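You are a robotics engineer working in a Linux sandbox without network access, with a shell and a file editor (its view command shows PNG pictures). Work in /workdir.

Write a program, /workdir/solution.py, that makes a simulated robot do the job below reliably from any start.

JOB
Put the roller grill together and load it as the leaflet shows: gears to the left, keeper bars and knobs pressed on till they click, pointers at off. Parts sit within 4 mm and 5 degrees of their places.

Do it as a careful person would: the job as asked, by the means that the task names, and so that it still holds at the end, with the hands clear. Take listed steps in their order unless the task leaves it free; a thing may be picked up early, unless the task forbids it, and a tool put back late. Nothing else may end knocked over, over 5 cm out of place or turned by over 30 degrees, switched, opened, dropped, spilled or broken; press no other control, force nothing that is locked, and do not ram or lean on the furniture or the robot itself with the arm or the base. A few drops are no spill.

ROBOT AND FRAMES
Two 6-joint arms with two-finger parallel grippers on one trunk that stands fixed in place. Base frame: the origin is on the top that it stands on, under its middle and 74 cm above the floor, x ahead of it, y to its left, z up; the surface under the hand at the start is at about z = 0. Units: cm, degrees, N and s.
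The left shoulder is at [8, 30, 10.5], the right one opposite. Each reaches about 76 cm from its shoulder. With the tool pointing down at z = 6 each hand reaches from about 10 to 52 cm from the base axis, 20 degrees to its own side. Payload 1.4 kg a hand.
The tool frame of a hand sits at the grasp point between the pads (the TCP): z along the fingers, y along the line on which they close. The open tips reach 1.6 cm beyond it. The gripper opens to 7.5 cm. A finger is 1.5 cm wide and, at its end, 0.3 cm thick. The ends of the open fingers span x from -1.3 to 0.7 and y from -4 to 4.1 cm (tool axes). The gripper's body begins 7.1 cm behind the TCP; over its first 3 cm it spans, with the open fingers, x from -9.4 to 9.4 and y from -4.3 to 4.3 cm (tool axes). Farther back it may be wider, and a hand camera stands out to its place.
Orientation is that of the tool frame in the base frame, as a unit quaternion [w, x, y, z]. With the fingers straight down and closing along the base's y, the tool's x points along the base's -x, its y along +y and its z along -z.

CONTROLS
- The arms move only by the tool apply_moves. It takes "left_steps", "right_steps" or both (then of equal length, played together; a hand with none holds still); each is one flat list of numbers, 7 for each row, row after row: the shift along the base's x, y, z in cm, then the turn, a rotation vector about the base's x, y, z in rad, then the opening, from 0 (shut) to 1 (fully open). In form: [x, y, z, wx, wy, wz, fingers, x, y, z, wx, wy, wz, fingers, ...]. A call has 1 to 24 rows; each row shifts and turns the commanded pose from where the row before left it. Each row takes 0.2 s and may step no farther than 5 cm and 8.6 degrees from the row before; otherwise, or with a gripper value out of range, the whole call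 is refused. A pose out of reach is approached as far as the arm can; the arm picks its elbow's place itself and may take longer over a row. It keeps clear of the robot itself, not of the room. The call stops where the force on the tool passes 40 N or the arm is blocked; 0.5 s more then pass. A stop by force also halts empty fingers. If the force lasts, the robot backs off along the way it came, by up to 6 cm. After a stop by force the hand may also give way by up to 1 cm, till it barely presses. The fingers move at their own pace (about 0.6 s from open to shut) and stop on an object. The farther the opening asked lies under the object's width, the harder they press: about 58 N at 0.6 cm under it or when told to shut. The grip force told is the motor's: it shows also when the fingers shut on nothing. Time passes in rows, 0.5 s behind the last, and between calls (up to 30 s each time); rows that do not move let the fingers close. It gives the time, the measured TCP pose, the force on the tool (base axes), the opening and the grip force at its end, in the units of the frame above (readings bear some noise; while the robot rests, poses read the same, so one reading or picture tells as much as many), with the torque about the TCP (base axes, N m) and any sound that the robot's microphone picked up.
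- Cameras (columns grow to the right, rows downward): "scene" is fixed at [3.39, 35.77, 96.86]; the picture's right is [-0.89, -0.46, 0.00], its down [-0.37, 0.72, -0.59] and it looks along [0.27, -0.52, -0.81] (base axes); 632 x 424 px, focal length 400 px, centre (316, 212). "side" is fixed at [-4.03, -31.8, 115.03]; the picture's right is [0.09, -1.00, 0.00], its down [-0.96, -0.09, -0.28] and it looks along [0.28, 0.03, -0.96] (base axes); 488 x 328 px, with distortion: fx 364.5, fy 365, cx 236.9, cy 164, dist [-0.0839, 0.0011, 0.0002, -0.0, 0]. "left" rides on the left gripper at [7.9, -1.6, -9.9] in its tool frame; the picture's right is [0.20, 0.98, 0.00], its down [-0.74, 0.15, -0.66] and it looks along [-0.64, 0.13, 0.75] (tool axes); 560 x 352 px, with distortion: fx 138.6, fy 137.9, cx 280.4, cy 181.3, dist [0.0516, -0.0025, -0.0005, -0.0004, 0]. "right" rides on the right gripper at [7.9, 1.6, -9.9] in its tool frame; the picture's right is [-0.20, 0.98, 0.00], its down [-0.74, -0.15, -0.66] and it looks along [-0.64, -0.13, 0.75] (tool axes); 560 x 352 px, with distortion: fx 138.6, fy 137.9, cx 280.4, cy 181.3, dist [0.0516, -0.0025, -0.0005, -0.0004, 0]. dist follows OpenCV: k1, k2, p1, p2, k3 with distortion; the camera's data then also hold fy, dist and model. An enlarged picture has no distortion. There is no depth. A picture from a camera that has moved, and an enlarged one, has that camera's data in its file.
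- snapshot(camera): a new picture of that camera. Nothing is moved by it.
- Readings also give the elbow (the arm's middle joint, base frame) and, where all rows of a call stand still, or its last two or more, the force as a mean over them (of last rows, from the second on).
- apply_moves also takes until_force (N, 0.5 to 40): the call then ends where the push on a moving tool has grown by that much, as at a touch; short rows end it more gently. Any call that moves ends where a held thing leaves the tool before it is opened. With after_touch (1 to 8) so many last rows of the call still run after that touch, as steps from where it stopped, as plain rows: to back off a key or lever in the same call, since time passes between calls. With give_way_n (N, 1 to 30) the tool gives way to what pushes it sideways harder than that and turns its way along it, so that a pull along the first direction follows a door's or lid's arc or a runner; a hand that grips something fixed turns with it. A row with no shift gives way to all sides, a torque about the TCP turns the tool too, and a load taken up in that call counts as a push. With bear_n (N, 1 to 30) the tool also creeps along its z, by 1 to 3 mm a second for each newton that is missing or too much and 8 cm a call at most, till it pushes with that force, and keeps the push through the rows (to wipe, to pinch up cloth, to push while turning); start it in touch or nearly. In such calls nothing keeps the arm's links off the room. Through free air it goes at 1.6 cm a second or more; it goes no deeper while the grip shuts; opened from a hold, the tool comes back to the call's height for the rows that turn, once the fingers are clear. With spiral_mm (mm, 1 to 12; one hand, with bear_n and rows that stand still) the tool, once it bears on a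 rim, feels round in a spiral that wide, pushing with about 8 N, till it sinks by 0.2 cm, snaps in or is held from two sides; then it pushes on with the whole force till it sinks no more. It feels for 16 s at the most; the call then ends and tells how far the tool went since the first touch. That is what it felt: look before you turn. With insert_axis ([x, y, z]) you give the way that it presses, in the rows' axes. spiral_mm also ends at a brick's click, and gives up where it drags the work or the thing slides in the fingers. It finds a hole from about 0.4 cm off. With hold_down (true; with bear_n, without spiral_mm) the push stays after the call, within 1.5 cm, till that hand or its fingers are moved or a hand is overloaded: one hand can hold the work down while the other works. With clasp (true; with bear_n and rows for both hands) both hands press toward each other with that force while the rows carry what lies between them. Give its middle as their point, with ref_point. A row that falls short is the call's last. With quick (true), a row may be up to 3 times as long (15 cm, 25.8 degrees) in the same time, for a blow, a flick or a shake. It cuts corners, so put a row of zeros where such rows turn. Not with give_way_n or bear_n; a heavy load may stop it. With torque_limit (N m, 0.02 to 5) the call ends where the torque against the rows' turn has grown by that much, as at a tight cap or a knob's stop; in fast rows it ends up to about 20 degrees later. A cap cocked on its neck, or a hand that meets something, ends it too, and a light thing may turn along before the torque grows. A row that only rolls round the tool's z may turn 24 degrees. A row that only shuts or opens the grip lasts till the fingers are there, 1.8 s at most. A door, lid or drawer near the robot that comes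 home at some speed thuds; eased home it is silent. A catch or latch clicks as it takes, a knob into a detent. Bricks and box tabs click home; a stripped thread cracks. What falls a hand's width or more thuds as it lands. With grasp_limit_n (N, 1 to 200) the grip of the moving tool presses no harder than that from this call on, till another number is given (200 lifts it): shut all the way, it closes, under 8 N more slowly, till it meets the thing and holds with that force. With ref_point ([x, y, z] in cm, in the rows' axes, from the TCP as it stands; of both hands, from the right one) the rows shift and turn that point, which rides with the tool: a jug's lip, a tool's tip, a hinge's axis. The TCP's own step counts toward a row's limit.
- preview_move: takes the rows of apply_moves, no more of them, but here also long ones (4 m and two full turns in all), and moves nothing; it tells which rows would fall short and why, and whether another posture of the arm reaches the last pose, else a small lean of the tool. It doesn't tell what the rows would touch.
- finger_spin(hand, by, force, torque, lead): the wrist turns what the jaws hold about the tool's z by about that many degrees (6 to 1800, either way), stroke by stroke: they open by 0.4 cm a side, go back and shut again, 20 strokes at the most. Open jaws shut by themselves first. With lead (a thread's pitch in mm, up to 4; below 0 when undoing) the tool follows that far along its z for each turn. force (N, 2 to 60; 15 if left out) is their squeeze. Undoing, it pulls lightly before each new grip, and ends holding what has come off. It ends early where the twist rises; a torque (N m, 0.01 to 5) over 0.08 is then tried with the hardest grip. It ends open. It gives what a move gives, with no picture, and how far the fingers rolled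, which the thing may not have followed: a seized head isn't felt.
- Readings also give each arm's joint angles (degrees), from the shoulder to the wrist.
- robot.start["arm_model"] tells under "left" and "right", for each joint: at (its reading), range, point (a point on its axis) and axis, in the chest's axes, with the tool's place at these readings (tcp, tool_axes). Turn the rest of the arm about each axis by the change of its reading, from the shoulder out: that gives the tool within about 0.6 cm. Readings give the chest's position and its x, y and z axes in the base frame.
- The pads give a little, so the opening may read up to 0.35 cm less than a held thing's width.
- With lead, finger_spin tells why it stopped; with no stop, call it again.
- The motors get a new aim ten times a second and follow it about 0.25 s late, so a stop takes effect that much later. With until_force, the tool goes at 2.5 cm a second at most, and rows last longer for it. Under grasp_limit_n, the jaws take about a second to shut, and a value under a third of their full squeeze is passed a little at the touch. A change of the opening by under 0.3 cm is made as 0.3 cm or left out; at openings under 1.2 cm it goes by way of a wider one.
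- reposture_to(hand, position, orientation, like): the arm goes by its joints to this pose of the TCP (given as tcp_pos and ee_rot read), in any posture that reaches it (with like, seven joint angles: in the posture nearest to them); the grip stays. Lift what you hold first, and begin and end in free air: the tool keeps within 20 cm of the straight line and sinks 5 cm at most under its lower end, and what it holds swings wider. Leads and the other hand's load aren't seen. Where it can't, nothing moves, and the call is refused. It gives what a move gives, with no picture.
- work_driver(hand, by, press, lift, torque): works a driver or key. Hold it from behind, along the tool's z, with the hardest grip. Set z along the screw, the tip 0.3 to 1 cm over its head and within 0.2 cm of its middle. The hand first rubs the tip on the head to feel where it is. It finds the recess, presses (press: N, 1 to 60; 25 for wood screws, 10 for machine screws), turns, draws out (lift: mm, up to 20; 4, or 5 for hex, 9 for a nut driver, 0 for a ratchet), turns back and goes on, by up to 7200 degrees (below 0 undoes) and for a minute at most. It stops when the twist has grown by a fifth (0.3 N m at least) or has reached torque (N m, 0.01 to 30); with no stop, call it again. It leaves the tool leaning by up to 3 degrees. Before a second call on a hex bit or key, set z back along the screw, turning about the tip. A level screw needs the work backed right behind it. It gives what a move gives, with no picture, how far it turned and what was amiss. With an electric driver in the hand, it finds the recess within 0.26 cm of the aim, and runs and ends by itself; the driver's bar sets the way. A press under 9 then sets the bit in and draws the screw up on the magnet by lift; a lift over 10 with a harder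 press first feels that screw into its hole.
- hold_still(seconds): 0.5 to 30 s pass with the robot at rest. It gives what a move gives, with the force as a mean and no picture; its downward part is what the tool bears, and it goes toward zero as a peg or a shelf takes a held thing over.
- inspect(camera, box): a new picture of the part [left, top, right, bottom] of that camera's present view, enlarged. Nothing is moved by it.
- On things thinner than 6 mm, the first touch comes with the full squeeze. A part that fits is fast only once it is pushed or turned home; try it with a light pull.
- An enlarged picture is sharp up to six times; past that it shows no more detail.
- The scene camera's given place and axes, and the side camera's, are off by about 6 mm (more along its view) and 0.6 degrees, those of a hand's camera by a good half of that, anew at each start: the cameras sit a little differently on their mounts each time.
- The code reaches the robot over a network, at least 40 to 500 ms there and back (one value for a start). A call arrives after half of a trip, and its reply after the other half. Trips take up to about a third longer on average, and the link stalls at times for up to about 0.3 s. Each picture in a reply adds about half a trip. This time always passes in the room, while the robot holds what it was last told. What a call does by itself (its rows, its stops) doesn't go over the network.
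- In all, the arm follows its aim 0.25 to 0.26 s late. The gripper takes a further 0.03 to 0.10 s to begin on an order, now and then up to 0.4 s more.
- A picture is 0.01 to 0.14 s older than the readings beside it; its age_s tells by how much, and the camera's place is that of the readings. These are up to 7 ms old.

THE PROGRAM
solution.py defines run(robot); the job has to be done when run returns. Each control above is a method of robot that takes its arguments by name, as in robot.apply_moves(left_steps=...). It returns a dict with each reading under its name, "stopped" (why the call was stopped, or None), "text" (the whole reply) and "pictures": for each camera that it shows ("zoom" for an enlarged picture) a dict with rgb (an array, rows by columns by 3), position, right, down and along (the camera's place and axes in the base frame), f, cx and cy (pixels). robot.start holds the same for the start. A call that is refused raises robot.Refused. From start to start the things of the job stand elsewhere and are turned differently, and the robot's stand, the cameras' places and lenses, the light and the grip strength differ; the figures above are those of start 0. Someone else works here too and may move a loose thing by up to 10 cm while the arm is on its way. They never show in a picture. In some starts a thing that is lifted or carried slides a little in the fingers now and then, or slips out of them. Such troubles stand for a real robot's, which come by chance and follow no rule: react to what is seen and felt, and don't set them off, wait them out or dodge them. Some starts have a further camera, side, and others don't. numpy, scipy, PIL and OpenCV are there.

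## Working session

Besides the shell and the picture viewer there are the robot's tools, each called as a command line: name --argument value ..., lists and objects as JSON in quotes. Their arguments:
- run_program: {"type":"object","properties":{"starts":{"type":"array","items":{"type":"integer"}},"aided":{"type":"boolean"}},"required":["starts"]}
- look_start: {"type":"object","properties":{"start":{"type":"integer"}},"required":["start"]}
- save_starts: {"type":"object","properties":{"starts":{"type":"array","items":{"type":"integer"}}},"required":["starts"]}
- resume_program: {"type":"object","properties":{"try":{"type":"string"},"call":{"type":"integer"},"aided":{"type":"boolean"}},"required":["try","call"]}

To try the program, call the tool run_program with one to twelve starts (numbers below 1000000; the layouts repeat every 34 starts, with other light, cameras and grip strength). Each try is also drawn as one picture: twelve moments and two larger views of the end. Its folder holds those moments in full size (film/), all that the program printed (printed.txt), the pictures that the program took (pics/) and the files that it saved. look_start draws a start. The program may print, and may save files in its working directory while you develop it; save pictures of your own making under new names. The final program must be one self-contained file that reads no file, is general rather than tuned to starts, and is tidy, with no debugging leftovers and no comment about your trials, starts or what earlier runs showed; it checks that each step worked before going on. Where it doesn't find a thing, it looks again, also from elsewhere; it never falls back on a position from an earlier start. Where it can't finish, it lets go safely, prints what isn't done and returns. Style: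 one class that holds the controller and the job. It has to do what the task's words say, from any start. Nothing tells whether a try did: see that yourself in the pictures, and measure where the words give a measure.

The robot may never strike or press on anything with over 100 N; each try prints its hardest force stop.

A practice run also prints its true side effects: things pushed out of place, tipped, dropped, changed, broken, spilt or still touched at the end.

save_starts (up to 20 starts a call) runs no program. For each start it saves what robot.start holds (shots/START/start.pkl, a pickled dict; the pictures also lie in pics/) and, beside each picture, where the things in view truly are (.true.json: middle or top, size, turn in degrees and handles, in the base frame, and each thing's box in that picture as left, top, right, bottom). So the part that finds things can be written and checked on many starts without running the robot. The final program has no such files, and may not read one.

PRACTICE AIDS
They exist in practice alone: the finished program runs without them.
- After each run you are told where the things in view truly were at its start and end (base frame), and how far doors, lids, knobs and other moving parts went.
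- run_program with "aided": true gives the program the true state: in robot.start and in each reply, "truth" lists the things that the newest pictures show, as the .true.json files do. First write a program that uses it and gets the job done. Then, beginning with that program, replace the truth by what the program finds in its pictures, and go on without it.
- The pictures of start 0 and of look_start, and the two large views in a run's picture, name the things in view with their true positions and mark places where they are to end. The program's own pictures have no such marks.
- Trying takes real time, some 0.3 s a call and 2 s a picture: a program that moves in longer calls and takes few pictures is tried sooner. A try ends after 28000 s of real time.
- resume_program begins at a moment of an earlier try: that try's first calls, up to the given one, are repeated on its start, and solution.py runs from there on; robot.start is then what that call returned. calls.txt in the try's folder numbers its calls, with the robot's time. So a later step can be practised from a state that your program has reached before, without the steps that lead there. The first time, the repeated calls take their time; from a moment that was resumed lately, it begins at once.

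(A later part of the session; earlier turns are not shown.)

```bash
cd /workdir; cat src/a_head.py src/b_shapes.py src/c_vision.py
```

```text
"""Puts the roller grill together and loads it: pan, rollers, keeper bars, knobs, bratwursts.

Lengths are in cm, angles in radians, and poses are 4 x 4 matrices (or stacks of them).
The grill's frame has x to its right, y to its back and z up, with the origin under its middle.
"""
import contextlib
import functools
import itertools
import re
from types import SimpleNamespace as Record

import cv2
import numpy as np
from scipy import ndimage
from scipy.linalg import block_diag
from scipy.spatial import ConvexHull
from scipy.spatial.transform import Rotation

# ---------------------------------------------------------------- geometry

X, Y, Z = np.eye(3)
DEGREE = np.pi / 180


def length(vectors):
    return np.sqrt(np.einsum("...i,...i", vectors, vectors))


def unit(vectors):
    return vectors / np.maximum(length(vectors), 1e-9)[..., None]


def turn(vectors):
    """The rotation matrices of rotation vectors."""
    vectors = np.asarray(vectors, float)
    share = length(vectors)[..., None, None] / np.pi
    cross = vectors[..., [[0, 2, 1], [2, 0, 0], [1, 0, 0]]] * [[0, -1, 1], [1, 0, -1], [-1, 1, 0]]
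    return np.eye(3) + np.sinc(share) * cross + np.sinc(share / 2) ** 2 / 2 * (cross @ cross)


def frame(positions, matrices):
    result = np.zeros(np.broadcast_shapes(np.shape(positions)[:-1], np.shape(matrices)[:-2]) + (4, 4))
    result[..., :3, :3], result[..., :3, 3], result[..., 3, 3] = matrices, positions, 1
    return result


def pose(positions=(0, 0, 0), vectors=(0, 0, 0)):
    return frame(positions, turn(vectors))


def spins(axis, angles):
    return pose(vectors=np.multiply.outer(angles, axis))


def inverse(poses):
    return frame(-(poses[..., None, :3, 3] @ poses[..., :3, :3])[..., 0, :], np.swapaxes(poses[..., :3, :3], -1, -2))


def carry(poses, points):
    moved = np.atleast_2d(points) @ np.swapaxes(poses[..., :3, :3], -1, -2) + poses[..., None, :3, 3]
    return moved if np.ndim(points) > 1 else moved[..., 0, :]


def twist(poses):
    """Position and rotation vector of poses, as six numbers each."""
    return np.concatenate([poses[..., :3, 3], Rotation.from_matrix(poses[..., :3, :3]).as_rotvec()], axis=-1)


def untwist(numbers):
    return pose(numbers[..., :3], numbers[..., 3:])


def heading(poses):
    return np.arctan2(poses[..., 1, 0], poses[..., 0, 0])


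def box(xs, ys, zs):
    return np.array(list(itertools.product(xs, ys, zs)), float)


def lathe(profile, axis=2, at=(0, 0, 0), sides=24):
    """Points of a body of revolution; the profile lists (place along the axis, radius)."""
    angles = (np.arange(sides) + 0.5) * 2 * np.pi / sides
    points = [(radius * np.cos(a), radius * np.sin(a), along) for along, radius in profile for a in angles]
    return np.roll(points, axis + 1, axis=1) + at


def rounded(xs, ys, zs, radius):
    """Points of a box with rounded edges."""
    ball = unit(np.array([d for d in itertools.product((-1, -0.41, 0, 0.41, 1), repeat=3) if max(map(abs, d)) == 1]))
    corners = box(*[(low + radius, high - radius) for low, high in (xs, ys, zs)])
    return (corners[:, None] + radius * ball).reshape(-1, 3)


def make_shape(solids, spacing=0.3):
    """A union of convex solids, each given as (points, tone): its faces and samples along its edges.

    The tone says how the solid's colour differs from what lies around it.
    """
    planes, rows, balls = [], [], []
    for points, tone in solids:
        hull = ConvexHull(points)
        planes.append(np.unique(hull.equations.round(4), axis=0))
        middle = (points.min(0) + points.max(0)) / 2
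        balls.append(np.r_[middle, length(points - middle).max()])
        for face, corner in itertools.product(range(len(hull.simplices)), range(3)):
            other = hull.neighbors[face, corner]
            first, second = hull.equations[[face, other], :3]
            if other < face or first @ second > 0.9995:
                continue
            a, b = points[np.delete(hull.simplices[face], corner)]
            count = int(length(b - a) / spacing) + 1
            rows += [np.hstack([a + (b - a) * (k + 0.5) / count, (b - a) / count, first, second, tone]) for k in range(count)]
    points, steps, first, second, tones = np.split(np.array(rows), 5, axis=1)
    return Record(planes=planes, balls=np.array(balls), points=points, steps=steps, first=first, second=second, tones=tones,
                  corners=box(*zip(points.min(0), points.max(0))))


def hidden(shape, eye, points, grow=-0.03):
    """Which points the shape hides from the eye; all in the shape's frame."""
    rays = points - eye
    centres = shape.balls[:, :3] - eye
    along = np.clip(unit(rays) @ centres.T, 0, length(rays)[:, None])
    passes = length(centres) ** 2 - 2 * along * (unit(rays) @ centres.T) + along ** 2 < (shape.balls[:, 3] + max(grow, 0)) ** 2
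    result = np.zeros(len(points), bool)
    for index in np.flatnonzero(passes.any(0)):
        planes, near = shape.planes[index], np.flatnonzero(passes[:, index] & ~result)
        outside = planes[:, :3] @ eye + planes[:, 3] - grow
        slope = rays[near] @ planes[:, :3].T
        crossing = -outside / np.where(np.abs(slope) < 1e-9, 1e-9, slope)
        enters = np.where(slope <= -1e-9, crossing, 0).max(1, initial=0)
        leaves = np.where(slope > -1e-9, crossing, 1).min(1, initial=1)
        result[near] = enters < leaves
    return result


def joined(shape, riders):
    """A shape with other shapes on it, each given as (shape, pose)."""
    parts = [(shape, np.eye(4)), *riders]
    turned = {name: np.vstack([getattr(part, name) @ place[:3, :3].T for part, place in parts]) for name in ("steps", "first", "second")}
    return Record(planes=[faces @ inverse(place) for part, place in parts for faces in part.planes],
                  balls=np.vstack([np.c_[carry(place, part.balls[:, :3]), part.balls[:, 3]] for part, place in parts]),
                  points=np.vstack([carry(place, part.points) for part, place in parts]),
                  tones=np.vstack([part.tones for part, _ in parts]), corners=shape.corners, **turned)


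def block(xs, ys, zs, radius=0.0):
    """A box with a rounded skin of this thickness, as an obstacle: its middle, half sizes and skin."""
    return np.r_[np.mean([xs, ys, zs], axis=1), np.ptp([xs, ys, zs], axis=1) / 2, radius]


def around(blocks):
    """The smallest block that holds all of these."""
    middles, halves = np.array(blocks)[:, :3], np.array(blocks)[:, 3:6] + np.array(blocks)[:, 6:]
    return block(*zip((middles - halves).min(0), (middles + halves).max(0)))


def distance(points, blocks):
    """How far points lie outside the nearest of these blocks; negative inside."""
    result = np.inf
    for item in blocks:
        a, b, c = (np.abs(points[..., k] - item[k]) - item[3 + k] for k in range(3))
        outside = np.sqrt(np.maximum(a, 0) ** 2 + np.maximum(b, 0) ** 2 + np.maximum(c, 0) ** 2)
        result = np.minimum(result, outside + np.minimum(np.maximum(np.maximum(a, b), c), 0) - item[6])
    return result


def beads(points, radius=0.0):
    """Balls of one radius at these points, which stand for a moving body in clearance checks."""
    return np.c_[points, np.full(len(points), radius)]


# ---------------------------------------------------------------- the things of the job

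BRIGHT, DARK, ANY = (0.58, 0.58, 0.58), (-0.58, -0.58, -0.58), (0, 0, 0)
REDDISH, WOODEN = (0.9, -0.45, -0.45), (0.8, 0.1, -0.9)
FLOOR, WALL_TOP, PANEL_TOP, SLOT_FLOOR, PITCH, BAY_MIDDLE = 1.2, 10.0, 10.05, 7.36, 3.6, 3.8
WALLS = (-6.5, 14.1)
FULL_WIDTH = 7.5
SHAFTS = ((-11.0, 5.4), (-11.0, -4.2))


def grill_solids():
    solids = [(box((-14.8, 14.8), (-10.5, 10.5), (0.55, FLOOR)), ANY),
              (rounded((-14.8, -7.2), (-10.5, 10.5), (FLOOR, PANEL_TOP), 0.45), REDDISH),
              (box((-5.8, 13.4), (9.85, 10.5), (FLOOR, 4.95)), ANY)]
    for middle in WALLS:
        xs = (middle - 0.69, middle + 0.69)
        solids.append((box(xs, (-10.5, 10.5), (FLOOR, SLOT_FLOOR)), ANY))
        for k in range(-3, 3):
            foot = np.clip((k * PITCH + 0.45, (k + 1) * PITCH - 0.45), -10.3, 10.3)
            outer = np.abs(foot) > 10
            foot = np.where(outer, np.sign(foot) * 10.5, foot)
            top = np.where(outer, foot, foot + (0.28, -0.28))
            solids.append((np.vstack([box(xs, foot, (SLOT_FLOOR, WALL_TOP - 0.38)), box(xs, top, (WALL_TOP,))]), ANY))
        solids += [(lathe([(WALL_TOP, 0.3), (10.67, 0.3), (10.92, 0.18)], at=(middle, y, 0), sides=16), ANY) for y in (-9.3, 9.3)]
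    for x, y in SHAFTS:
        solids.append((lathe([(PANEL_TOP, 0.28), (11.08, 0.28)], at=(x, y, 0), sides=16), np.negative(REDDISH)))
        tick = box((1.88, 2.37), (-0.06, 0.06), (-0.001, 0.001))
        solids += [(carry(pose((x, y, PANEL_TOP), -Z * (k + 2) * np.pi / 4), tick), (0, 0.7, 0.7)) for k in range(7)]
    return solids


def pan_solids():
    corner = lathe([(-1.2, 0.5), (-1.08, 0.73), (-0.8, 0.9), (0.78, 0.9)])
    body = (box((-8.27, 8.27), (-7.7, 9.5), [0])[:, None] + corner).reshape(-1, 3)
    return [(body, ANY), (rounded((-2.2, 2.2), (-10.4, -8.6), (-1.15, 1.22), 0.3), DARK)]


def roller_solids():
    return [(lathe([(-8.6, 1.31), (9.15, 1.31), (9.3, 1.16)], 0), ANY), (lathe([(-9.3, 1.52), (-8.6, 1.52)], 0), DARK),
            (lathe([(-10.8, 0.34), (-9.3, 0.34)], 0, sides=16), ANY), (lathe([(9.3, 0.34), (10.8, 0.34)], 0, sides=16), ANY)]


def keeper_solids():
    holes = [lathe([(z - 0.001, 0.44), (z + 0.001, 0.44)], at=(0, y, 0), sides=16) for y in (-9.3, 9.3) for z in (-0.69, 0.69)]
    return [(points, DARK) for points in [box((-0.8, 0.8), (-10.5, 10.5), (-0.69, 0.69))] + holes]


def knob_solids():
    return [(lathe([(-1, 1.55), (-0.5, 1.55), (0.72, 1.5), (0.84, 1.465), (0.93, 1.375), (0.965, 1.25)]), DARK),
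            (box((-0.125, 0.125), (-1.37, -0.17), (0.98, 0.99)), BRIGHT),
            (np.vstack([box((-0.125, 0.125), (-1.63, -radius), [z]) for z, radius in ((-0.84, 1.55), (0.76, 1.5))]), BRIGHT)]


def shows_pointer(knob, eye):
    """Whether a knob's pointer, on its top or at its side, shows well enough from an eye to tell its heading."""
    way = unit(carry(inverse(knob), eye[:3, 3]))
    return way[2] > 0.5 or way[1] < -0.55


def knob_grasps(pitches, cost, sink):
    """Grasps of a knob; the more they lean, the more it matters that the pointer faces the hand camera."""
    grasps = make_grasps((0, 0, 0), range(0, 360, 15), pitches, [(0, cost)], sink)
    return [(tool, cost + max(tool[1, 0] / length(tool[:2, 0]) + 0.5, 0) * (0.5 + 6 * length(tool[:2, 2]) ** 2)) for tool, cost in grasps]


def bratwurst_solids():
    caps = [(end * (5.6 + 1.1 * np.sin(a)), 1.07 * np.cos(a)) for end in (-1, 1) for a in np.radians([0, 20, 40, 60, 80])]
    return [(lathe(caps, 0), REDDISH)]


def finger_solids(width):
    """The two blades of a gripper that is open by this width, in its tool frame."""
    tip = box((-0.8, 0.7), (0.03, 0.28), (1.45,))
    neck = box((-2.4, 0.7), (0.04, 0.54), (-0.6,))
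    root = box((-6.5, 0.7), (0.36, 2.46), (-5.35,))
    return [((np.vstack(piece) + Y * width / 2) * (1, side, 1), DARK) for side in (-1, 1) for piece in ((tip, neck), (neck, root))]


def gripper_solids(width):
    body = [box((-9.4, 0.8), (-width / 2 - 2.7, width / 2 + 2.7), (-7.3, -5.35)), box((-9.4, 0.4), (-5.2, 5.2), (-10, -7.3)),
            lathe([(-22, 3), (-10, 3)], at=(-4.4, 0, 0), sides=8)]
    return finger_solids(width) + [(points, DARK) for points in body]


def along(axis, half, count):
    return np.linspace(-half, half, count)[:, None] * axis


def make_grasps(centre, yaws, pitches, offsets, sink):
    """Ways to hold a thing near a point, each as (tool pose in its frame, cost).

    The fingers close along y turned by a yaw and lean about that line by a pitch. Their tips reach sink below
    the centre. The offsets, each with its cost, move the grasp towards the hand camera's side.
    """
    grasps = []
    for yaw, pitch, (offset, cost) in itertools.product(np.radians(yaws), np.radians(pitches), offsets):
        tips = carry(spins(Y, np.pi - pitch), [(-0.8, 0, 1.5), (0.7, 0, 1.5), (-0.05, 0, 1.5)])
        shift = (-offset - tips[2, 0] / 2, 0, -sink - tips[:, 2].min())
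        grasps.append((pose(centre, yaw * Z) @ pose(shift, (np.pi - pitch) * Y), cost + (pitch / 0.7) ** 2))
    return grasps


def pan_wall_grasps():
    walls = (((-9.05, 0.9, 0), 90), ((9.05, 0.9, 0), 90), ((0, 10.3, 0), 0))
    return [grasp for centre, yaw in walls
            for grasp in make_grasps(centre, (yaw, yaw + 180), (-15, 0, 15, 30), [(0, 2), (4, 3), (-4, 3)], 0.55)]


def make_kind(name, solids, spacing, blocks, grasps=(), makeshifts=(), **more):
    """A kind of thing. Beside its shape, its grasps and the blocks that stand for it as an obstacle, it has:

    makeshifts: further grasps, which serve only to move it about on the table;
    height, raised, lean: how high its middle lies over the table, how much higher on a stand, and how unevenly;
    flips, round: the turns that leave it the same, and whether any turn about its x axis does;
    turns: the turns that are hard to tell apart from afar; sure: the score of a fit that shows it for sure;
    balls: what stands for it in a hand;
    width, gap, play: how wide it is between the fingers, and how much wider they open to take it and to let it go;
    seats, stops: its places in the grill, and the offsets from them at which it is lined up on the way in;
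    drop: how far over its seat it is let go; clicks: whether it is pressed home; slack: how far off its seat it may end.
    """
    usual = dict(height=0.0, raised=0.0, lean=0.01, flips=spins(Z, [0]), turns=spins(Z, [0]), round=False, sure=0.73,
                 squeeze=200, gap=1.5, play=1.0, seats=[None], drop=0.0, clicks=False, slack=0.45)
    every = [*grasps, *makeshifts]
    return Record(name=name, shape=make_shape(solids, spacing), blocks=blocks, grasps=np.array([tool for tool, _ in every]),
                  costs=np.array([cost for _, cost in every]), barred=np.repeat([0, np.inf], [len(grasps), len(makeshifts)]),
                  **{**usual, **more})


PITCHES = (-30, -20, -10, 0, 8, 16, 24, 32, 39, 45)
BOTH_WAYS = spins(Z, [0, np.pi])
GRILL = make_kind(
    "grill", grill_solids(), 0.4,
    [block((-14.8, 14.8), (-10.5, 10.5), (0, FLOOR)), block((-14.8, -5.8), (-10.5, 10.5), (0, WALL_TOP)),
     block((13.4, 14.8), (-10.5, 10.5), (0, WALL_TOP)), block((-5.8, 13.4), (9.85, 10.5), (0, 5)),
     *[block((x, x), (y, y), (WALL_TOP, 10.8), 0.3) for x, y in (*SHAFTS, *itertools.product(WALLS, (-9.3, 9.3)))]])
LEAFLET = make_kind(
    "leaflet", [(box((-21.2, 21.2), (0, 0.1), (0, 30)), BRIGHT)], 1.0,
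    [block((-21.2, 21.2), (-0.3, 0.6), (0, 30)), block((-12, 12), (0, 16), (0, 30))])
REST = make_kind(
    "roller rest", [(box((-7.5, 7.5), (-12, 12), (-0.35, 0.35)), WOODEN)], 0.4,
    [block((-7.5, 7.5), (-12, 12), (-0.35, 0.35)), *[block((x - 0.7, x + 0.7), (-11.8, 11.8), (0, 2.45)) for x in (-6, 6)]],
    height=0.35, flips=BOTH_WAYS, sure=0.58)
< truncated lines 315-329 >
    balls=np.vstack([beads(along(X, 7.9, 9), 1.31), beads(along(X, 10.5, 2), 0.35)]),
    seats=pose([(BAY_MIDDLE, k * PITCH, 7.7) for k in (2, 1, 0, -1, -2)]), stops=[(0, 0, 4.15)])
KEEPER = make_kind(
    "keeper bar", keeper_solids(), 0.3, [block((-0.8, 0.8), (-10.5, 10.5), (-0.7, 0.7))],
    make_grasps((0, 0, 0), (90, -90), PITCHES, [(2, 0), (4, 0.8), (0, 1.5)], 0.35),
    make_grasps((0, 0, 0), (90, -90), PITCHES[3:], [(7, 4), (-7, 4)], 0.35),
    height=0.7, flips=BOTH_WAYS, sure=0.74, width=1.6, clicks=True,
    balls=beads(along(Y, 9.9, 13), 0.7), seats=pose([(x, 0, WALL_TOP + 0.7) for x in WALLS]), stops=[(0, 0, 1.35)])
KNOB = make_kind(
    "knob", knob_solids(), 0.15, [block((0, 0), (0, 0), (-0.6, -0.4), 1.57)],
    knob_grasps(PITCHES[2:], 0, 0.5),
    [(tool @ spins(X, roll * DEGREE), cost) for roll in (-20, -10, 10, 20) for tool, cost in knob_grasps(PITCHES[-2:], 4, 0.4)],
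    height=1.0, turns=spins(Z, np.radians(range(0, 360, 20))), sure=0.7, width=3.1, clicks=True,
    balls=beads(box((-0.4, 0.4), (-0.4, 0.4), [0]), 1.0), seats=pose([(x, y, PANEL_TOP + 0.96) for x, y in SHAFTS]),
    stops=[(0, 0, 1.25)])
BRATWURST = make_kind(
    "bratwurst", bratwurst_solids(), 0.3, [block((-5.6, 5.6), (0, 0), (0, 0), 1.1)],
    make_grasps((0, 0, 0), (0, 180), PITCHES, [(0, 0), (1.5, 0.8), (-1.5, 1), (3, 4), (-3, 4)], 0.55),
    height=1.1, raised=1.0, lean=0.05, flips=BOTH_WAYS, round=True, sure=0.77, squeeze=4,
    width=2.2, gap=0.9, play=0.8, drop=0.35, slack=0.3,
    balls=beads(along(X, 5.6, 7), 1.1), seats=pose([(BAY_MIDDLE, k * PITCH, 9.3) for k in (1.5, 0.5, -0.5, -1.5)]), stops=[(0, 0, 1)])
PARTS = [PAN, ROLLER, KEEPER, KNOB, BRATWURST]
STANDS = [REST, BOARD]
RACKS = [(ROLLER, along(Y, 9.6, 5)), (BRATWURST, along(Y, 6.6, 4))]
GRILL_LEVELS = [(3.2, 0.9), (7.9, 0.8), (9.6, 0.8), (11.2, 0.8)]
FINGERS = make_kind("fingers", finger_solids(FULL_WIDTH), 0.3, [])
FEET = [block((2, 10), (y - 10, y + 10), (0, 2)) for y in (-30, 30)]
ROOM = [block((75, 99), (-200, 200), (0, 200)), block((-3, -3), (0, 0), (0, 60), 6)]


def make_thing(kind, place, score=1.0):
    """A thing in the room, with the score of its latest sighting. Once it is in the grill, seat is its pose there."""
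    return Record(kind=kind, pose=place, score=score, seat=None)


def bounds(kind, place, margin):
    """The corners of a box around a thing, with a margin at its sides."""
    return carry(place, kind.shape.corners + np.sign(kind.shape.corners) * (margin, margin, min(margin, 1)))


def overlap(first, second):
    """Whether two things would fill the same space."""
    if any(thing.kind.name in (REST.name, BOARD.name) for thing in (first, second)):
        return False
    return any(distance(carry(inverse(a.pose) @ b.pose, b.kind.balls[:, :3]), a.kind.blocks).min() < 0.6
               for a, b in ((first, second), (second, first)))


def offset(kind, place, goal):
    """The shift and the turn by which a thing misses a goal, as far as they make a difference."""
    return min((twist(inverse(goal) @ place @ flip) * (1, 1, 1, not kind.round, 1, 1) for flip in kind.flips),
               key=lambda numbers: abs(numbers[5]))


def levelled(kind, place):
    """The pose without a round thing's idle turn about its own axis, or without a flat thing's slight, unreal tilt."""
    if kind.round:
        side = unit(np.cross(Z, place[:3, 0]))
        return frame(place[:3, 3], np.c_[place[:3, 0], side, np.cross(place[:3, 0], side)])
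    return pose(place[:3, 3], heading(place) * Z) if place[2, 2] > np.cos(4 * DEGREE) else place


def alike(kind):
    """The turns that leave a thing looking the same."""
    return (kind.flips[:, None] @ spins(X, np.radians(range(-60, 61, 10) if kind.round else [0]))).reshape(-1, 4, 4)


# ---------------------------------------------------------------- fitting shapes to pictures

SECTOR = 15 * DEGREE


def camera_pose(picture):
    axes = np.transpose([picture["right"], picture["down"], picture["along"]])
    return frame(picture["position"], Rotation.from_matrix(axes).as_matrix())


def make_view(picture, eye):
    """An undistorted picture that was taken from the pose eye."""
    colours = picture["rgb"].astype(np.float32) + 25
    return Record(eye=eye, f=picture["f"], centre=np.array([picture["cx"], picture["cy"]]) - 0.5, colours=colours, screens=[],
                  blurred=functools.cache(lambda width: cv2.GaussianBlur(colours, (0, 0), width)))


def project(view, points):
    """The pixels of points in the camera's frame."""
    return view.centre + view.f * points[..., :2] / np.maximum(points[..., 2:], 1e-3)


def sample(image, pixels):
    pixels = pixels.astype(np.float32)
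    return cv2.remap(image, pixels[..., 0], pixels[..., 1], cv2.INTER_LINEAR, borderMode=cv2.BORDER_REPLICATE)


def spread(shift, tilt, rise=None, swing=None):
    """The covariance of a pose with these standard deviations; along and about z they may differ."""
    return np.diag([shift, shift, shift if rise is None else rise, tilt, tilt, tilt if swing is None else swing]) ** 2


def spread_from(source, doubt):
    """The covariance that a doubt about the frame source amounts to in its parent frame."""
    lever = np.cross(np.eye(3), source[:3, 3]) @ source[:3, :3]
    passing = np.block([[source[:3, :3], lever], [np.zeros((3, 3)), source[:3, :3]]])
    return passing @ doubt @ passing.T


def in_sight(view, points, screens):
    """Which of these points lie in the picture and behind none of the screens (shape, pose, growth)."""
    local = carry(inverse(view.eye), points)
    pixels = project(view, local)
    result = (local[:, 2] > 1.5) & (pixels > 3).all(1) & (pixels < np.subtract(view.colours.shape[1::-1], 4)).all(1)
    for shape, place, grow in screens:
        back = inverse(place)
        result[result] = ~hidden(shape, carry(back, view.eye[:3, 3]), carry(back, points[result]), grow)
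    return result


def outline(shape, eye, most):
    """Up to so many of the shape's edge samples that show from an eye in its frame.

    Edges of a rare direction or tone tell the most, so they get more weight.
    """
    rays = eye - shape.points
    first, second = (rays * shape.first).sum(1) > 0, (rays * shape.second).sum(1) > 0
    rim = first != second
    chosen = np.flatnonzero(rim | (first & second & ((shape.first * shape.second).sum(1) < 0.75)))
    stride = int(len(chosen) / most) + 1
    chosen = chosen[::stride]
    chosen = chosen[~hidden(shape, eye, shape.points[chosen])]
    steps, tones = shape.steps[chosen] * stride, shape.tones[chosen] * rim[chosen, None]
    groups = np.abs(steps).argmax(1) + 3 * tones.any(1)
    return Record(points=shape.points[chosen], steps=steps, tones=tones, outward=shape.first[chosen] + shape.second[chosen],
                  rarity=(np.bincount(groups, length(steps))[groups] + 2) ** -0.5)


def seen_outline(view, shape, place, screens, most):
    """The part of a shape's outline that the view shows, with its share of the whole."""
    line = outline(shape, carry(inverse(place), view.eye[:3, 3]), most)
    shown = in_sight(view, carry(place, line.points), [*view.screens, *screens])
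    return Record(share=shown.sum() / max(len(shown), 1), **{name: values[shown] for name, values in vars(line).items()})


def find_edges(view, line, place, blur):
    """The picture's edges across each sample of an outline, and how a small move of the shape shifts the samples."""
    local = inverse(view.eye) @ place
    points = carry(local, line.points)
    pixels = project(view, points)
    along = 10 * (project(view, carry(local, line.points + line.steps / 10)) - pixels)
    across = unit(along) @ [[0, 1], [-1, 0]]
    across[((project(view, carry(local, line.points + line.outward / 50)) - pixels) * across).sum(1) < 0] *= -1
    stride = max(1, round(blur / 1.5) / 2)
    offsets = stride * np.arange(-int(3 * blur / stride) - 3, int(3 * blur / stride) + 4)
    image = view.blurred(0.7 * stride)
    aside = unit(along) * np.clip(length(along) / 3, 0.5, 2.5)[:, None]
    profiles = sum(sample(image, (pixels + k * aside)[:, None] + across[:, None] * offsets[:, None]) for k in (-1, 0, 1))
    change = (profiles[:, :-2] - profiles[:, 2:]) / ndimage.uniform_filter1d(profiles.mean(2), 7, axis=1)[:, 1:-1, None]
    strength = np.where(line.tones.any(1)[:, None], np.maximum((change * line.tones[:, None]).sum(2), 0), length(change))
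    before, here, after = strength[:, :-2], strength[:, 1:-1], strength[:, 2:]
    peaks = (here > before) & (here >= after)
    pull = (view.f / points[:, 2:] * np.c_[across, -(across * points[:, :2]).sum(1) / points[:, 2]]) @ local[:3, :3]
    return Record(offsets=offsets[2:-2] + peaks * stride / 2 * (before - after) / np.minimum(before - 2 * here + after, -1e-9),
                  weights=peaks * here ** 2 / (here ** 2 + 0.08 ** 2) * (0.3 + 0.7 * here / (here.max(1, keepdims=True) + 1e-9)),
                  sizes=np.minimum(length(along) / 4 / stride, 1), slopes=np.c_[pull, np.cross(line.points, pull)])


def fit(view, shape, guess, doubt, screens=(), start=None):
    """Moves a shape from a guessed pose, which has this covariance, until its outline lies on the picture's edges.

    The score is the share of the visible outline that has found an edge.
    """
    place, prior = guess if start is None else start, np.linalg.inv(doubt)
    lever = length(shape.corners).max() / 2
    slack = np.sqrt(np.diag(doubt)[:3].max() + lever ** 2 * np.diag(doubt)[3:].max())
    blur = np.clip(view.f * slack / length(guess[:3, 3] - view.eye[:3, 3]), 2, 20)
    blurs = np.geomspace(blur, 1, int(2 * np.log(blur)) + 2)
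    for count, blur in enumerate(blurs):
        if count == 0 or count == len(blurs) - 2:
            line = seen_outline(view, shape, place, screens, 400 if blur > 2 else 1500)
        if len(line.points) < 10:
            return Record(pose=guess, doubt=doubt, score=0.0, share=0.0)
        edges = find_edges(view, line, place, blur)
        strayed, step = twist(inverse(guess) @ place), np.zeros(6)
        for _ in range(6):
            near = edges.weights * np.exp(-0.5 * ((edges.offsets - (edges.slopes @ step)[:, None]) / blur) ** 2)
            found = near.sum(1) / (near.sum(1) + 0.15)
            trusted = edges.slopes.T * found * edges.sizes / (2 * blur) ** 2
            knowledge = trusted @ edges.slopes + prior
            step = np.linalg.solve(knowledge, trusted @ ((near * edges.offsets).sum(1) / (near.sum(1) + 1e-9)) - prior @ strayed)
        place = place @ untwist(step)
    return Record(pose=place, doubt=np.linalg.inv(knowledge), score=np.average(found, weights=edges.sizes * line.rarity), share=line.share)


def edge_maps(view, middle, span, scale):
    """The view laid onto the level plane around a point, as a function that gives its edges of a tone and direction."""
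    steps = (np.arange(int(span * scale) + 1) - span * scale / 2) / scale
    points = middle + np.dstack([*np.meshgrid(steps, steps), np.zeros((len(steps),) * 2)])
    pixels = project(view, carry(inverse(view.eye), points))
    blur = 0.5 * view.f / length(middle - view.eye[:3, 3]) / scale
    image = sample(view.blurred(blur), pixels)
    shown = in_sight(view, points[::3, ::3].reshape(-1, 3), view.screens).reshape(points[::3, ::3].shape[:2])
    shown = cv2.resize(shown.astype(np.float32), image.shape[:2])
    slopes = [cv2.Sobel(image, -1, *order) / 4 / cv2.blur(image.mean(2), (5, 5))[..., None] for order in ((1, 0), (0, 1))]
    total = length(slopes[0]) ** 2 + length(slopes[1]) ** 2 + 1e-9

    @functools.cache
    def edges(tone, direction):
        change = -np.cos(direction * SECTOR) * slopes[0] - np.sin(direction * SECTOR) * slopes[1]
        strength = np.maximum(change @ tone, 0) if any(tone) else length(change)
        result = shown * strength ** 2 / (strength ** 2 + 0.12 ** 2) * (length(change) ** 2 / total) ** 4
        return cv2.GaussianBlur(cv2.dilate(result.astype(np.float32), np.ones((3, 3))), (0, 0), 0.8)

    return edges


def propose(view, kind, middle, reach):
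    """Level poses at a point's height and near it, the likeliest first, at which the view has edges like a thing's outline."""
    size, top = length(kind.shape.corners[:, :2]).max(), kind.shape.corners[:, 2].max()
    scale, level, eye = min(4, 40 / size), middle + max(top - 1.5, 0) * Z, view.eye[:3, 3]
    border, side = int((size + 3) * scale), int(2 * reach * scale)
    edges = edge_maps(view, level, (side + 2 * border) / scale, scale)
    yaws = np.linspace(0, 2 * np.pi / len(kind.flips), int(10 * size / len(kind.flips)), endpoint=False)
    scores = np.zeros((len(yaws), side, side), np.float32)
    for score, place in zip(scores, pose(middle, yaws[:, None] * Z)):
        line = outline(kind.shape, carry(inverse(place), eye), 70 * max(top, 2))
        rays = carry(place, np.array([line.points, line.points + line.steps, line.points + line.outward / 50])) - eye
        here, onward, outward = (eye + rays * (level[2] - eye[2]) / rays[..., 2:] - level) @ (1, 1j, 0)
        across = 1j * (onward - here) * np.sign(((outward - here) / (onward - here)).imag)
        weights = abs(across) * line.rarity * (line.points[:, 2] > top - 3.1) * (abs(here) * scale < border)
        corners = np.round(border + np.c_[here.real, here.imag] * scale).astype(int)
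        directions = np.round(np.angle(across) / SECTOR).astype(int) % round(2 * np.pi / SECTOR)
        for weight, (column, row), direction, tone in zip(*(item.tolist() for item in (weights / weights.sum(), corners, directions, line.tones))):
            if weight:
                score += weight * edges(tuple(tone), direction)[row:row + side, column:column + side]
    window = (len(yaws) // 3, int(3 * scale), int(3 * scale))
    peaks = np.argwhere((scores > 0.22) & (scores == ndimage.maximum_filter(scores, window, mode=("wrap", "nearest", "nearest"))))
    peaks = peaks[np.argsort(-scores[tuple(peaks.T)])]
    return pose(middle + (peaks[:, ::-1] - side / 2) * (1, 1, 0) / scale, yaws[peaks[:, :1]] * Z)


def spot_grill(view):
    """The two rough poses of the grill that go with the biggest red patch over the table, its control box."""
    xs, ys = np.meshgrid(np.arange(8, 62, 0.5), np.arange(-50, 50, 0.5))
    points = np.dstack([xs, ys, np.full(xs.shape, 8.5)])
    colours = np.log(sample(view.colours, project(view, carry(inverse(view.eye), points))))
    shown = in_sight(view, points.reshape(-1, 3), []).reshape(xs.shape)
    red, green, blue = np.moveaxis(colours - np.median(colours[shown], axis=0), -1, 0)
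    patches = ndimage.label(ndimage.binary_opening(shown & (red - green > 0.25) & (red - green > 2.5 * (green - blue)), iterations=2))[0]
    sizes = np.bincount(patches.ravel(), patches.ravel() > 0)
    if sizes.max() < 250:
        return []
    centre, sides, angle = cv2.minAreaRect(points[patches == sizes.argmax(), :2].astype(np.float32))
    return [pose((*centre, 0), np.radians(angle + 90 * (sides[0] > sides[1]) + flip) * Z) @ pose(11 * X) for flip in (0, 180)]
```

```bash
cd /workdir; sed -n 140,160p src/b_shapes.py; cat src/d_arm.py src/e_move.py
```

```text
    "roller rest", [(box((-7.5, 7.5), (-12, 12), (-0.35, 0.35)), WOODEN)], 0.4,
    [block((-7.5, 7.5), (-12, 12), (-0.35, 0.35)), *[block((x - 0.7, x + 0.7), (-11.8, 11.8), (0, 2.45)) for x in (-6, 6)]],
    height=0.35, flips=BOTH_WAYS, sure=0.58)
BOARD = make_kind(
    "sausage board", [(box((-6, 6), (-9, 9), (-0.3, 0.3)), BRIGHT)], 0.4,
    [block((-6, 6), (-9, 9), (-0.3, 0.3)), *[block((x - 0.5, x + 0.5), (-9, 9), (0, 1.9)) for x in (-4, 4)]],
    height=0.3, flips=BOTH_WAYS, sure=0.58)
PAN = make_kind(
    "drip pan", pan_solids(), 0.4, [block((-9.15, 9.15), (-8.6, 10.4), (-1.2, 0.8)), block((-2.2, 2.2), (-10.4, -8.6), (-1.2, 1.2))],
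    make_grasps((0, -9.43, 0), (0, 180), (-10, -5, 0, 5, 10, 20, 30, 40), [(0, 0), (1.2, 0.2), (-1.2, 0.2)], 0.6),
    pan_wall_grasps(), height=1.2, sure=0.75, width=2.0, play=1.6, drop=0.3, slack=0.3,
    balls=beads(np.vstack([box(np.linspace(-8.2, 8.2, 5), np.linspace(-7.6, 9.4, 5), [-0.2]), [(0, -9.5, 0)]]), 0.95),
    seats=pose([(BAY_MIDDLE, -0.87, FLOOR + 1.2)]), stops=[(0, -1.2, 9), (0, -1.2, 4.5), (0, -1.2, 0.7), (0, 0, 0.15)])
ROLLER = make_kind(
    "roller", roller_solids(), 0.3, [block((-8.2, 8.4), (0, 0), (0, 0), 1.31)],
    make_grasps((0, 0, 0), (0, 180), PITCHES, [(2, 0), (3.5, 0.6), (0, 1.5)], 0.85),
    make_grasps((0, 0, 0), (0, 180), PITCHES[3:], [(6, 4), (-6, 4)], 0.85),
    height=1.4, raised=1.3, turns=BOTH_WAYS, round=True, sure=0.68, width=2.6, play=0.6,
    balls=np.vstack([beads(along(X, 7.9, 9), 1.31), beads(along(X, 10.5, 2), 0.35)]),
    seats=pose([(BAY_MIDDLE, k * PITCH, 7.7) for k in (2, 1, 0, -1, -2)]), stops=[(0, 0, 4.15)])
KEEPER = make_kind(
# ---------------------------------------------------------------- the arms

JOINTS = [0, 1, 3, 4, 5, 6]
STRAIGHT_AHEAD = np.array([0, 0, 90, 0, 90, 0]) * DEGREE
FRICTION = np.array([0.45, 1.3, 1.0, 1.2, 1.2, 0.9]) * DEGREE
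STIFFNESS = np.array([80, 80, 80, 10, 10, 10])
FINGER_BEADS = 48
ARM_DOUBT = spread(0.07, 0.003)
VIEW_DOUBT = spread(0.2, 0.006)
ARM_ERRORS = np.r_[np.array([1, 0.7, 0.7, 3, 2, 2]) * DEGREE, 0.3, 0.3, 0.4, [0.4 * DEGREE] * 3, 1, 1, 0.2]
GRIP_DOUBT = np.diag([0.4, 0.12, 0.3, 0.015, 0.05, 0.02]) ** 2


def make_arm(start, name):
    """An arm's model, with its angles counted from the posture that holds the hand straight ahead."""
    model = start["arm_model"][name]
    chest = frame(start["chest position"], np.transpose(start["chest axes"]))
    tool = chest @ frame(model["tcp"], Rotation.from_matrix(np.transpose(model["tool_axes"])).as_matrix())
    arm = Record(name=name, points=carry(chest, model["point"])[JOINTS], offsets=np.zeros(6), shift=np.zeros(3),
                 axes=unit(np.array(model["axis"])[JOINTS] @ chest[:3, :3].T))
    moves = links(arm, STRAIGHT_AHEAD - np.radians(model["at"])[JOINTS])
    arm.points = np.array([carry(move, point) for move, point in zip(moves, arm.points)])
    arm.signs = np.sign([(move[:3, :3] @ axis).sum() for move, axis in zip(moves, arm.axes)])
    arm.axes = np.array([Z, Y, Y, Y, Z, X])
    arm.tool = moves[5] @ tool
    arm.wrist = np.r_[arm.points[4, :2], arm.points[5, 2]]
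    arm.limits = np.sort((np.radians(model["range"])[JOINTS] - STRAIGHT_AHEAD[:, None]) * arm.signs[:, None]).T
    arm.limits[0, 2] = -62 * DEGREE
    arm.parked = np.array([np.sign(arm.points[0, 1]) * 65, -8, 0, 65, 0, 0]) * DEGREE
    arm.mount = arm.given_mount = inverse(tool) @ camera_pose(start["pictures"][name])
    arm.lags = np.array([-FRICTION, FRICTION])
    arm.opening, arm.load, arm.views = FULL_WIDTH, None, []
    return arm


def links(arm, angles):
    """How each of the six links has moved at these joint angles."""
    turns = turn(angles[..., None] * arm.axes)
    hinges = frame(arm.points - (turns @ arm.points[..., None])[..., 0], turns)
    hinges[..., 0, :3, 3] += arm.shift
    return list(itertools.accumulate(np.moveaxis(hinges, -3, 0), np.matmul))


def tool_at(arm, angles):
    return links(arm, angles)[5] @ arm.tool


def angles_for(arm, tools):
    """The joint angles for tool poses, and how far they keep from the joints' ends (negative: out of reach)."""
    moves = tools @ inverse(arm.tool)
    wrist = carry(moves, arm.wrist) - arm.points[0] - arm.shift
    swing = np.arctan2(wrist[..., 1], wrist[..., 0])
    rest = turn(-swing[..., None] * Z) @ moves[..., :3, :3]
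    pitch = np.arctan2(-rest[..., 2, 0], rest[..., 0, 0])
    shoulder, upper, fore, hand = np.diff(np.vstack([arm.points[:4], arm.wrist]), axis=0) @ (1, 0, -1j)
    span = length(wrist[..., :2]) - 1j * wrist[..., 2] - shoulder - hand * np.exp(1j * pitch)
    cosine = (abs(span) ** 2 - abs(upper) ** 2 - abs(fore) ** 2) / (2 * abs(upper * fore))
    elbow = np.arccos(np.clip(cosine, -1, 1)) - np.angle(fore / upper)
    lean = np.angle(span / (upper + fore * np.exp(1j * elbow)))
    angles = np.stack([swing, lean, elbow, pitch - lean - elbow, np.arcsin(np.clip(rest[..., 1, 0], -1, 1)),
                       np.arctan2(-rest[..., 1, 2], rest[..., 1, 1])], axis=-1)
    return angles, room(arm, angles)


def room(arm, angles):
    readings = angles - arm.offsets
    return np.minimum(readings - arm.limits[0], arm.limits[1] - readings).min(-1)


def hand_beads(arm, width):
    """The fingers, the gripper's body and its camera as balls in the tool frame."""
    levels = [(1.45, -0.8, 0.28, 3), (0.8, -1.3, 0.36, 3), (0.1, -1.85, 0.45, 3), (-0.6, -2.4, 0.54, 3),
              (-1.7, -3.35, 1.0, 4), (-2.9, -4.4, 1.47, 4), (-4.1, -5.4, 1.95, 4)]
    blade = np.vstack([box(np.linspace(back, 0.7, count), [width / 2 + thick], [z]) for z, back, thick, count in levels])
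    body = [box(np.linspace(-8.2, -0.4, 4), np.linspace(-half, half, 4), [z]) for half, z in ((width / 2 + 1.5, -6.5), (4, -8.6))]
    camera = carry(arm.mount, -1.8 * Z)
    return np.vstack([beads(blade), beads(blade * (1, -1, 1)), beads(np.vstack(body), 1.3), beads([camera], 2.6),
                      beads(np.linspace(camera, (-4.4, 0, -13), 5)[1:-1], 1.2), beads([(-4.4, 0, -13)], 3.6)])


def link_beads(arm, moves):
    """Upper arm, forearm and wrist as balls, for links that have moved like this."""
    upper, fore = np.linspace(*arm.points[1:3], 6)[1:], np.linspace(*arm.points[2:4], 6)[1:]
    return np.concatenate([carry(moves[1], upper), carry(moves[2], fore), carry(moves[3], [arm.wrist, arm.wrist + 6.5 * Z])], axis=-2), 4.5


def arm_blocks(arm):
    """An arm as an obstacle: its foot, its upper arm and the rest, each as (link, blocks)."""
    foot, shoulder, elbow, wrist = arm.points[:4]
    return [(0, [block(*np.transpose([foot - 6 * Z, foot + 4 * Z]), 5.9)]), (1, [block(*np.transpose([shoulder, elbow]), 5.3)]),
            (2, [block(*np.transpose([elbow, wrist]), 4.5)]),
            (5, [block(*np.transpose([arm.wrist + (0, -5, -12), arm.wrist + (17, 5, 4)]), 2)])]


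def backed_off(tools, rise, upright=False):
    """Tool poses that are raised by so much: upright, or else drawn up and a little back in the plane of the fingers."""
    return pose(rise * (Z if upright else unit(Z - tools[..., 2:3, 1] * tools[..., :3, 1] - 0.6 * tools[..., :3, 2]))) @ tools


def leaned_back(arm, angles, rise):
    """The joint angles after the shoulder alone has raised the hand by so much."""
    return angles - np.eye(6)[1] * rise / max(length(tool_at(arm, angles)[:2, 3] - arm.points[0, :2]), 20)


def rows_through(arm, aims):
    """The rows of apply_moves that lead an arm's command on through these joint readings."""
    tools = tool_at(arm, np.vstack([arm.aim, aims]))
    return np.c_[np.diff(tools[:, :3, 3], axis=0), twist(tools[1:] @ inverse(tools[:-1]))[:, 3:], np.full(len(aims), arm.opening / FULL_WIDTH)]


def eased(rows):
    """Shares of a way that begin and end gently, where the longest step is about 1 / rows of it."""
    count = int(1.5 * rows) + 2
    return (1 - np.cos(np.arange(1, count + 1) * np.pi / count)) / 2


# ---------------------------------------------------------------- the controller and the job

LIFT = 3.5
RELAY_COST = 5
HOPELESS = 60
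Setback = RuntimeError


def require(condition, trouble):
    if not condition:
        raise Setback(trouble)


class GrillBuilder:
    """Moves the arms, keeps track of what the hand cameras have seen, and does the job."""

    def __init__(self, robot):
        self.robot = robot
        self.random = np.random.default_rng(0)
        self.arms = [make_arm(robot.start, name) for name in ("left", "right")]
        self.grill = make_thing(GRILL, pose(35 * X))
        self.table, self.focus = block((-6, 74), (-40, 40), (-50, 50)), 35 * X
        self.things, self.ghosts, self.tried, self.trouble = [], [], [], None
        self.latched = self.grill_known = False
        self.state, self.state_doubt = np.zeros(33), np.diag(np.r_[ARM_ERRORS, ARM_ERRORS, 0, 0, 0]) ** 2
        self.unseen = [block((17, 75), (-200, 200), (0, 11.5)), block((47, 75), (-200, 200), (0, 18)), block((55, 75), (-200, 200), (0, 28))]
        self.note(robot.start)
        for arm in self.arms:
            arm.aim = arm.angles.copy()

    def attempt(self, step, *arguments):
        """Runs a step and tells whether it worked."""
        try:
            step(*arguments)
        except Setback as trouble:
            self.trouble = trouble
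            return False
        return True

    def other(self, arm):
        return self.arms[arm is self.arms[0]]

    def forget(self, thing):
        self.things = [other for other in self.things if other is not thing]

    def loose(self, *kinds):
        return [thing for thing in self.things if thing.seat is None and any(thing.kind is kind for kind in kinds)]

    def seated(self, *kinds):
        return [thing for thing in self.things if thing.seat is not None and any(thing.kind is kind for kind in kinds)]

    # ------------------------------------------------------------ moving

    def note(self, reply):
        self.reply = reply
        for sound in re.findall("snap|click|pop", " ".join(re.findall("^heard.*", reply["text"], re.MULTILINE))):
            self.latched = sound != "pop"
        for arm in self.arms:
            arm.readings = arm.signs * (np.radians(reply[f"{arm.name}_joint angles"])[JOINTS] - STRAIGHT_AHEAD)
            arm.angles = arm.readings + arm.offsets
            arm.hand = tool_at(arm, arm.angles)
            arm.width = reply[f"{arm.name}_width"]
            if arm.load:
                arm.load.pose = arm.hand @ arm.load.grip

    def send(self, arm, aims, **options):
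        """Commands these joint readings one after the other; false if the robot stopped on the way."""
        dense = []
        for first, last in itertools.pairwise([arm.aim, *aims]):
            step = twist(inverse(tool_at(arm, first)) @ tool_at(arm, last))
            dense += list(np.linspace(first, last, int(max(length(step[:3]) / 4.3, length(step[3:]) / 0.135)) + 2)[1:])
        for part in np.array_split(dense, (len(dense) + 23) // 24):
            self.note(self.robot.apply_moves(**{f"{arm.name}_steps": rows_through(arm, part).ravel().tolist()}, **options))
            stopped, short = self.reply["stopped"], "out of reach" in self.reply["text"]
            arm.aim = part[-1]
            if stopped or short:
                for each in self.arms:
                    self.settle(each)
                break
        if arm.load and ("left the tool" in str(stopped) or arm.width < arm.load.width - 0.7):
            thing, arm.load = arm.load, None
            self.forget(thing)
            self.focus = thing.pose[:3, 3] * (1, 1, 0)
            raise Setback(f"the {thing.kind.name} slipped out of the fingers")
        return not (stopped or short)

    def settle(self, arm):
        """Makes the pose that an arm has reached its commanded one; a stop leaves the commands of both arms in doubt."""
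        arm.aim = arm.readings
        place = {name: self.reply[f"{arm.name}_{key}"] for name, key in (("position", "tcp_pos"), ("orientation", "ee_rot"), ("like", "joint angles"))}
        with contextlib.suppress(self.robot.Refused):
            self.note(self.robot.reposture_to(hand=arm.name, **{name: list(map(float, value)) for name, value in place.items()}))

    def drive(self, arm, path):
        """Leads the joints through these angles, aiming past each by the lag that its friction causes."""
        aims, reached, ways = [arm.aim], arm.angles, np.zeros(6)
        for angles in path:
            moving = np.abs(angles - reached) > 0.07 * DEGREE
            ways = np.where(moving, np.sign(angles - reached), ways)
            reached = np.where(moving, angles, reached)
            aim = np.clip(angles - arm.offsets + np.where(ways > 0, arm.lags[1], arm.lags[0]), *arm.limits)
            aims.append(np.where(moving, aim, aims[-1]))
        require(self.send(arm, aims[1:]), f"the {arm.name} arm met something")
        for lags, way in zip(arm.lags, (-1, 1)):
            seen = way * np.clip(way * (arm.aim - arm.readings), -0.5 * FRICTION, 3 * FRICTION)
            lags += 0.8 * (ways == way) * (seen - lags)

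    def miss(self, arm, angles):
        """How far the hand is from where these angles would put it."""
        return length(twist(inverse(arm.hand) @ tool_at(arm, angles)) * (1, 1, 1, 8, 8, 8))

    def slide(self, arm, tool, pace):
        """Moves the hand straight to a pose, by at most pace cm in a row."""
        way = twist(inverse(arm.hand) @ tool)
        path, spare = angles_for(arm, arm.hand @ untwist(eased(length(way * (1, 1, 1, 15, 15, 15)) / pace)[:, None] * way))
        require(spare.min() > -3 * DEGREE, f"the {arm.name} arm is at the end of its reach")
        self.drive(arm, path)

    def lift(self, arm, rise):
        """Raises the hand in a straight line as far as it reaches, and for the rest by the shoulder alone."""
        rises = rise * eased(rise / 0.9)
        path, spare = angles_for(arm, backed_off(arm.hand, rises[:, None], bool(arm.load)))
        count = np.cumprod(spare > 0).sum()
        start, risen = (path[count - 1], rises[count - 1]) if count else (arm.angles, 0)
        self.drive(arm, [*path[:count], *(leaned_back(arm, start, height - risen) for height in rises[count:])])

    def steer(self, arm, grip, goal, tolerance, tries):
        """Brings a frame that rides with the hand to a pose whose z is the way in.

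        Small misses are made up by shoulder and wrist alone, which place the hand more finely than the other joints.
        """
        def misses(angles):
            return twist(inverse(goal) @ tool_at(arm, angles) @ grip) * (1, 1, 0.6, 3, 3, 10)

        fine = np.eye(6)[[1, 3, 4, 5]]
        for _ in range(tries):
            miss = misses(arm.angles)
            if length(miss) < tolerance:
                break
            slopes = (misses(arm.angles + 1e-4 * fine) - miss) / 1e-4
            angles = arm.angles - np.linalg.lstsq(slopes.T, miss, rcond=None)[0] @ fine
            if length(misses(angles)) < 0.7 * tolerance and np.abs(angles - arm.angles).max() < 3 * DEGREE and room(arm, angles) > 0:
                self.drive(arm, np.linspace(arm.angles, angles, 3)[1:])
            else:
                self.slide(arm, goal @ inverse(grip), 0.7)

    def bear(self, arm, point, force):
        """Pushes straight down through a point with about this force, by the give of the joints; false if it is stopped."""
        rise = carry(tool_at(arm, arm.angles + 1e-4 * np.eye(6)) @ inverse(arm.hand), point)[:, 2] - point[2]
        gives = -force * rise / 1e-4 / 100 / STIFFNESS
        return self.send(arm, np.linspace(arm.aim, arm.readings + gives + FRICTION * np.tanh(gives / FRICTION), 6)[1:])

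    def set_fingers(self, arm, opening, force=200):
        arm.opening = min(opening, FULL_WIDTH)
        self.send(arm, [arm.aim], grasp_limit_n=force)

    def clearance(self, arm, angles, opening, load=None, ignored=None, floor=0.0, planned=False):
        """For stacked joint angles: where the beads of hand, load and arm are, and how far from any obstacle.

        For a move that is only planned, the other arm counts as parked.
        """
        balls = hand_beads(arm, opening)
        if load:
            balls = np.vstack([balls, np.c_[carry(load.grip, load.kind.balls[:, :3]), load.kind.balls[:, 3]]])
        moves, as_read = links(arm, angles), links(arm, angles - arm.offsets)
        points, radii = carry(moves[5] @ arm.tool, balls[:, :3]), balls[:, 3]
        own = np.min([distance(carry(inverse(as_read[link]) @ as_read[5] @ arm.tool, balls[:, :3]), blocks)
                      for link, blocks in arm_blocks(arm)[:2]], axis=0)
        limbs, radius = link_beads(arm, moves)
        points = np.concatenate([points, limbs], axis=-2)
        gaps = points[..., 2] - floor
        gaps[..., :len(radii)] = np.minimum(gaps[..., :len(radii)], own)
        other = self.other(arm)
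        obstacles = [(np.eye(4), ROOM + self.unseen)]
        obstacles += [(links(other, other.parked if planned else other.angles)[link], np.add(blocks, 1.5 * np.eye(7)[6]))
                      for link, blocks in arm_blocks(other)]
        obstacles += [(thing.pose, thing.kind.blocks) for thing in self.things if thing is not load and thing is not ignored]
        for place, blocks in obstacles:
            local = carry(inverse(place), points.reshape(-1, 3)).reshape(points.shape)
            near = distance(local, [around(blocks)]) < 8
            gaps[near] = np.minimum(gaps[near], distance(local[near], blocks))
        return points, gaps - np.r_[radii, np.full(limbs.shape[-2], radius)]

    def routes(self, arm, goal, margin):
        """Curves of joint angles to the goal that keep off all obstacles, the more direct ones first."""
        shares = np.r_[0, eased(22)]
        weights = np.c_[(1 - shares) ** 3, 3 * shares * (1 - shares) ** 2, 3 * shares ** 2 * (1 - shares), shares ** 3]
        for scatter in (0, 0.1, 0.2, 0.3, 0.3, 0.45, 0.45, 0.6, 0.6, 0.9, 0.9, 1.2, 1.2):
            knots = np.tile(np.linspace(arm.angles, goal, 4), (20 if scatter else 1, 1, 1))
            knots[:, 1:3] += scatter * self.random.normal((0, -0.7, -0.2, 0.3, 0, 0), (0.4, 0.6, 0.6, 0.7, 0.4, 0.6), (len(knots), 2, 6))
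            knots[:, 1:3] = np.clip(knots[:, 1:3], *(arm.limits + arm.offsets + [[4 * DEGREE], [-4 * DEGREE]]))
            curves = weights @ knots
            points, gaps = self.clearance(arm, curves, arm.opening, arm.load)
            leaving, nearing = (gaps[:, [end]] - 0.3 + 0.25 * length(points - points[:, [end]]) for end in (0, -1))
            clear = (gaps > np.minimum(margin, np.minimum(leaving, nearing))).all((1, 2))
            if clear.any():
                yield curves[np.where(clear, length(np.diff(points, axis=1)).sum((1, 2)), np.inf).argmin()]

    def allowed(self, arm, curve):
        """Whether the robot would follow a curve of joint angles to its end."""
        rows = rows_through(arm, np.clip(curve[2::2] - arm.offsets, *arm.limits))
        try:
            return "fall short" not in self.robot.preview_move(**{f"{arm.name}_steps": rows.ravel().tolist()})["text"]
        except self.robot.Refused:
            return False

    def travel(self, arm, goals):
        """Takes the arm to the first of these postures to which there is a free way."""
        curves = (curve for margin in (3, 1.2) for goal in goals for curve in itertools.islice(self.routes(arm, goal, margin), 3))
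        curve = next((curve for curve in curves if self.allowed(arm, curve)), None)
        require(curve is not None, f"there is no free way for the {arm.name} arm")
        tools = tool_at(arm, curve)
        steps = twist(inverse(tools[:-1]) @ tools[1:])
        rows = np.r_[0, np.cumsum(np.maximum(length(steps[:, :3]) / 4, length(steps[:, 3:]) / 0.125) + 1e-6)]
        legs = int(rows[-1] / 14) + 1
        for leg in range(legs):
            marks = (leg + eased(rows[-1] / legs)) * rows[-1] / legs
            self.drive(arm, np.transpose([np.interp(marks, rows, angles) for angles in curve.T]))
        for _ in range(2):
            if self.miss(arm, curve[-1]) > 0.8:
                self.drive(arm, curve[-1:])

    def park(self, arm):
        """Folds an arm up, turned away from the other one."""
        if self.miss(arm, arm.parked) > 4:
            self.travel(arm, [arm.parked])

    def hover(self, arm, tool):
        """Takes the hand to a pose a little above this one."""
        self.park(self.other(arm))
        angles, spare = angles_for(arm, pose(np.outer((4, 0, 1), Z)) @ tool)
        goals = np.array([angles[0], leaned_back(arm, angles[1], 4), angles[2]])[spare > 0]
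        self.travel(arm, goals[self.clearance(arm, goals, arm.opening, arm.load)[1].min(1) > 0])
```

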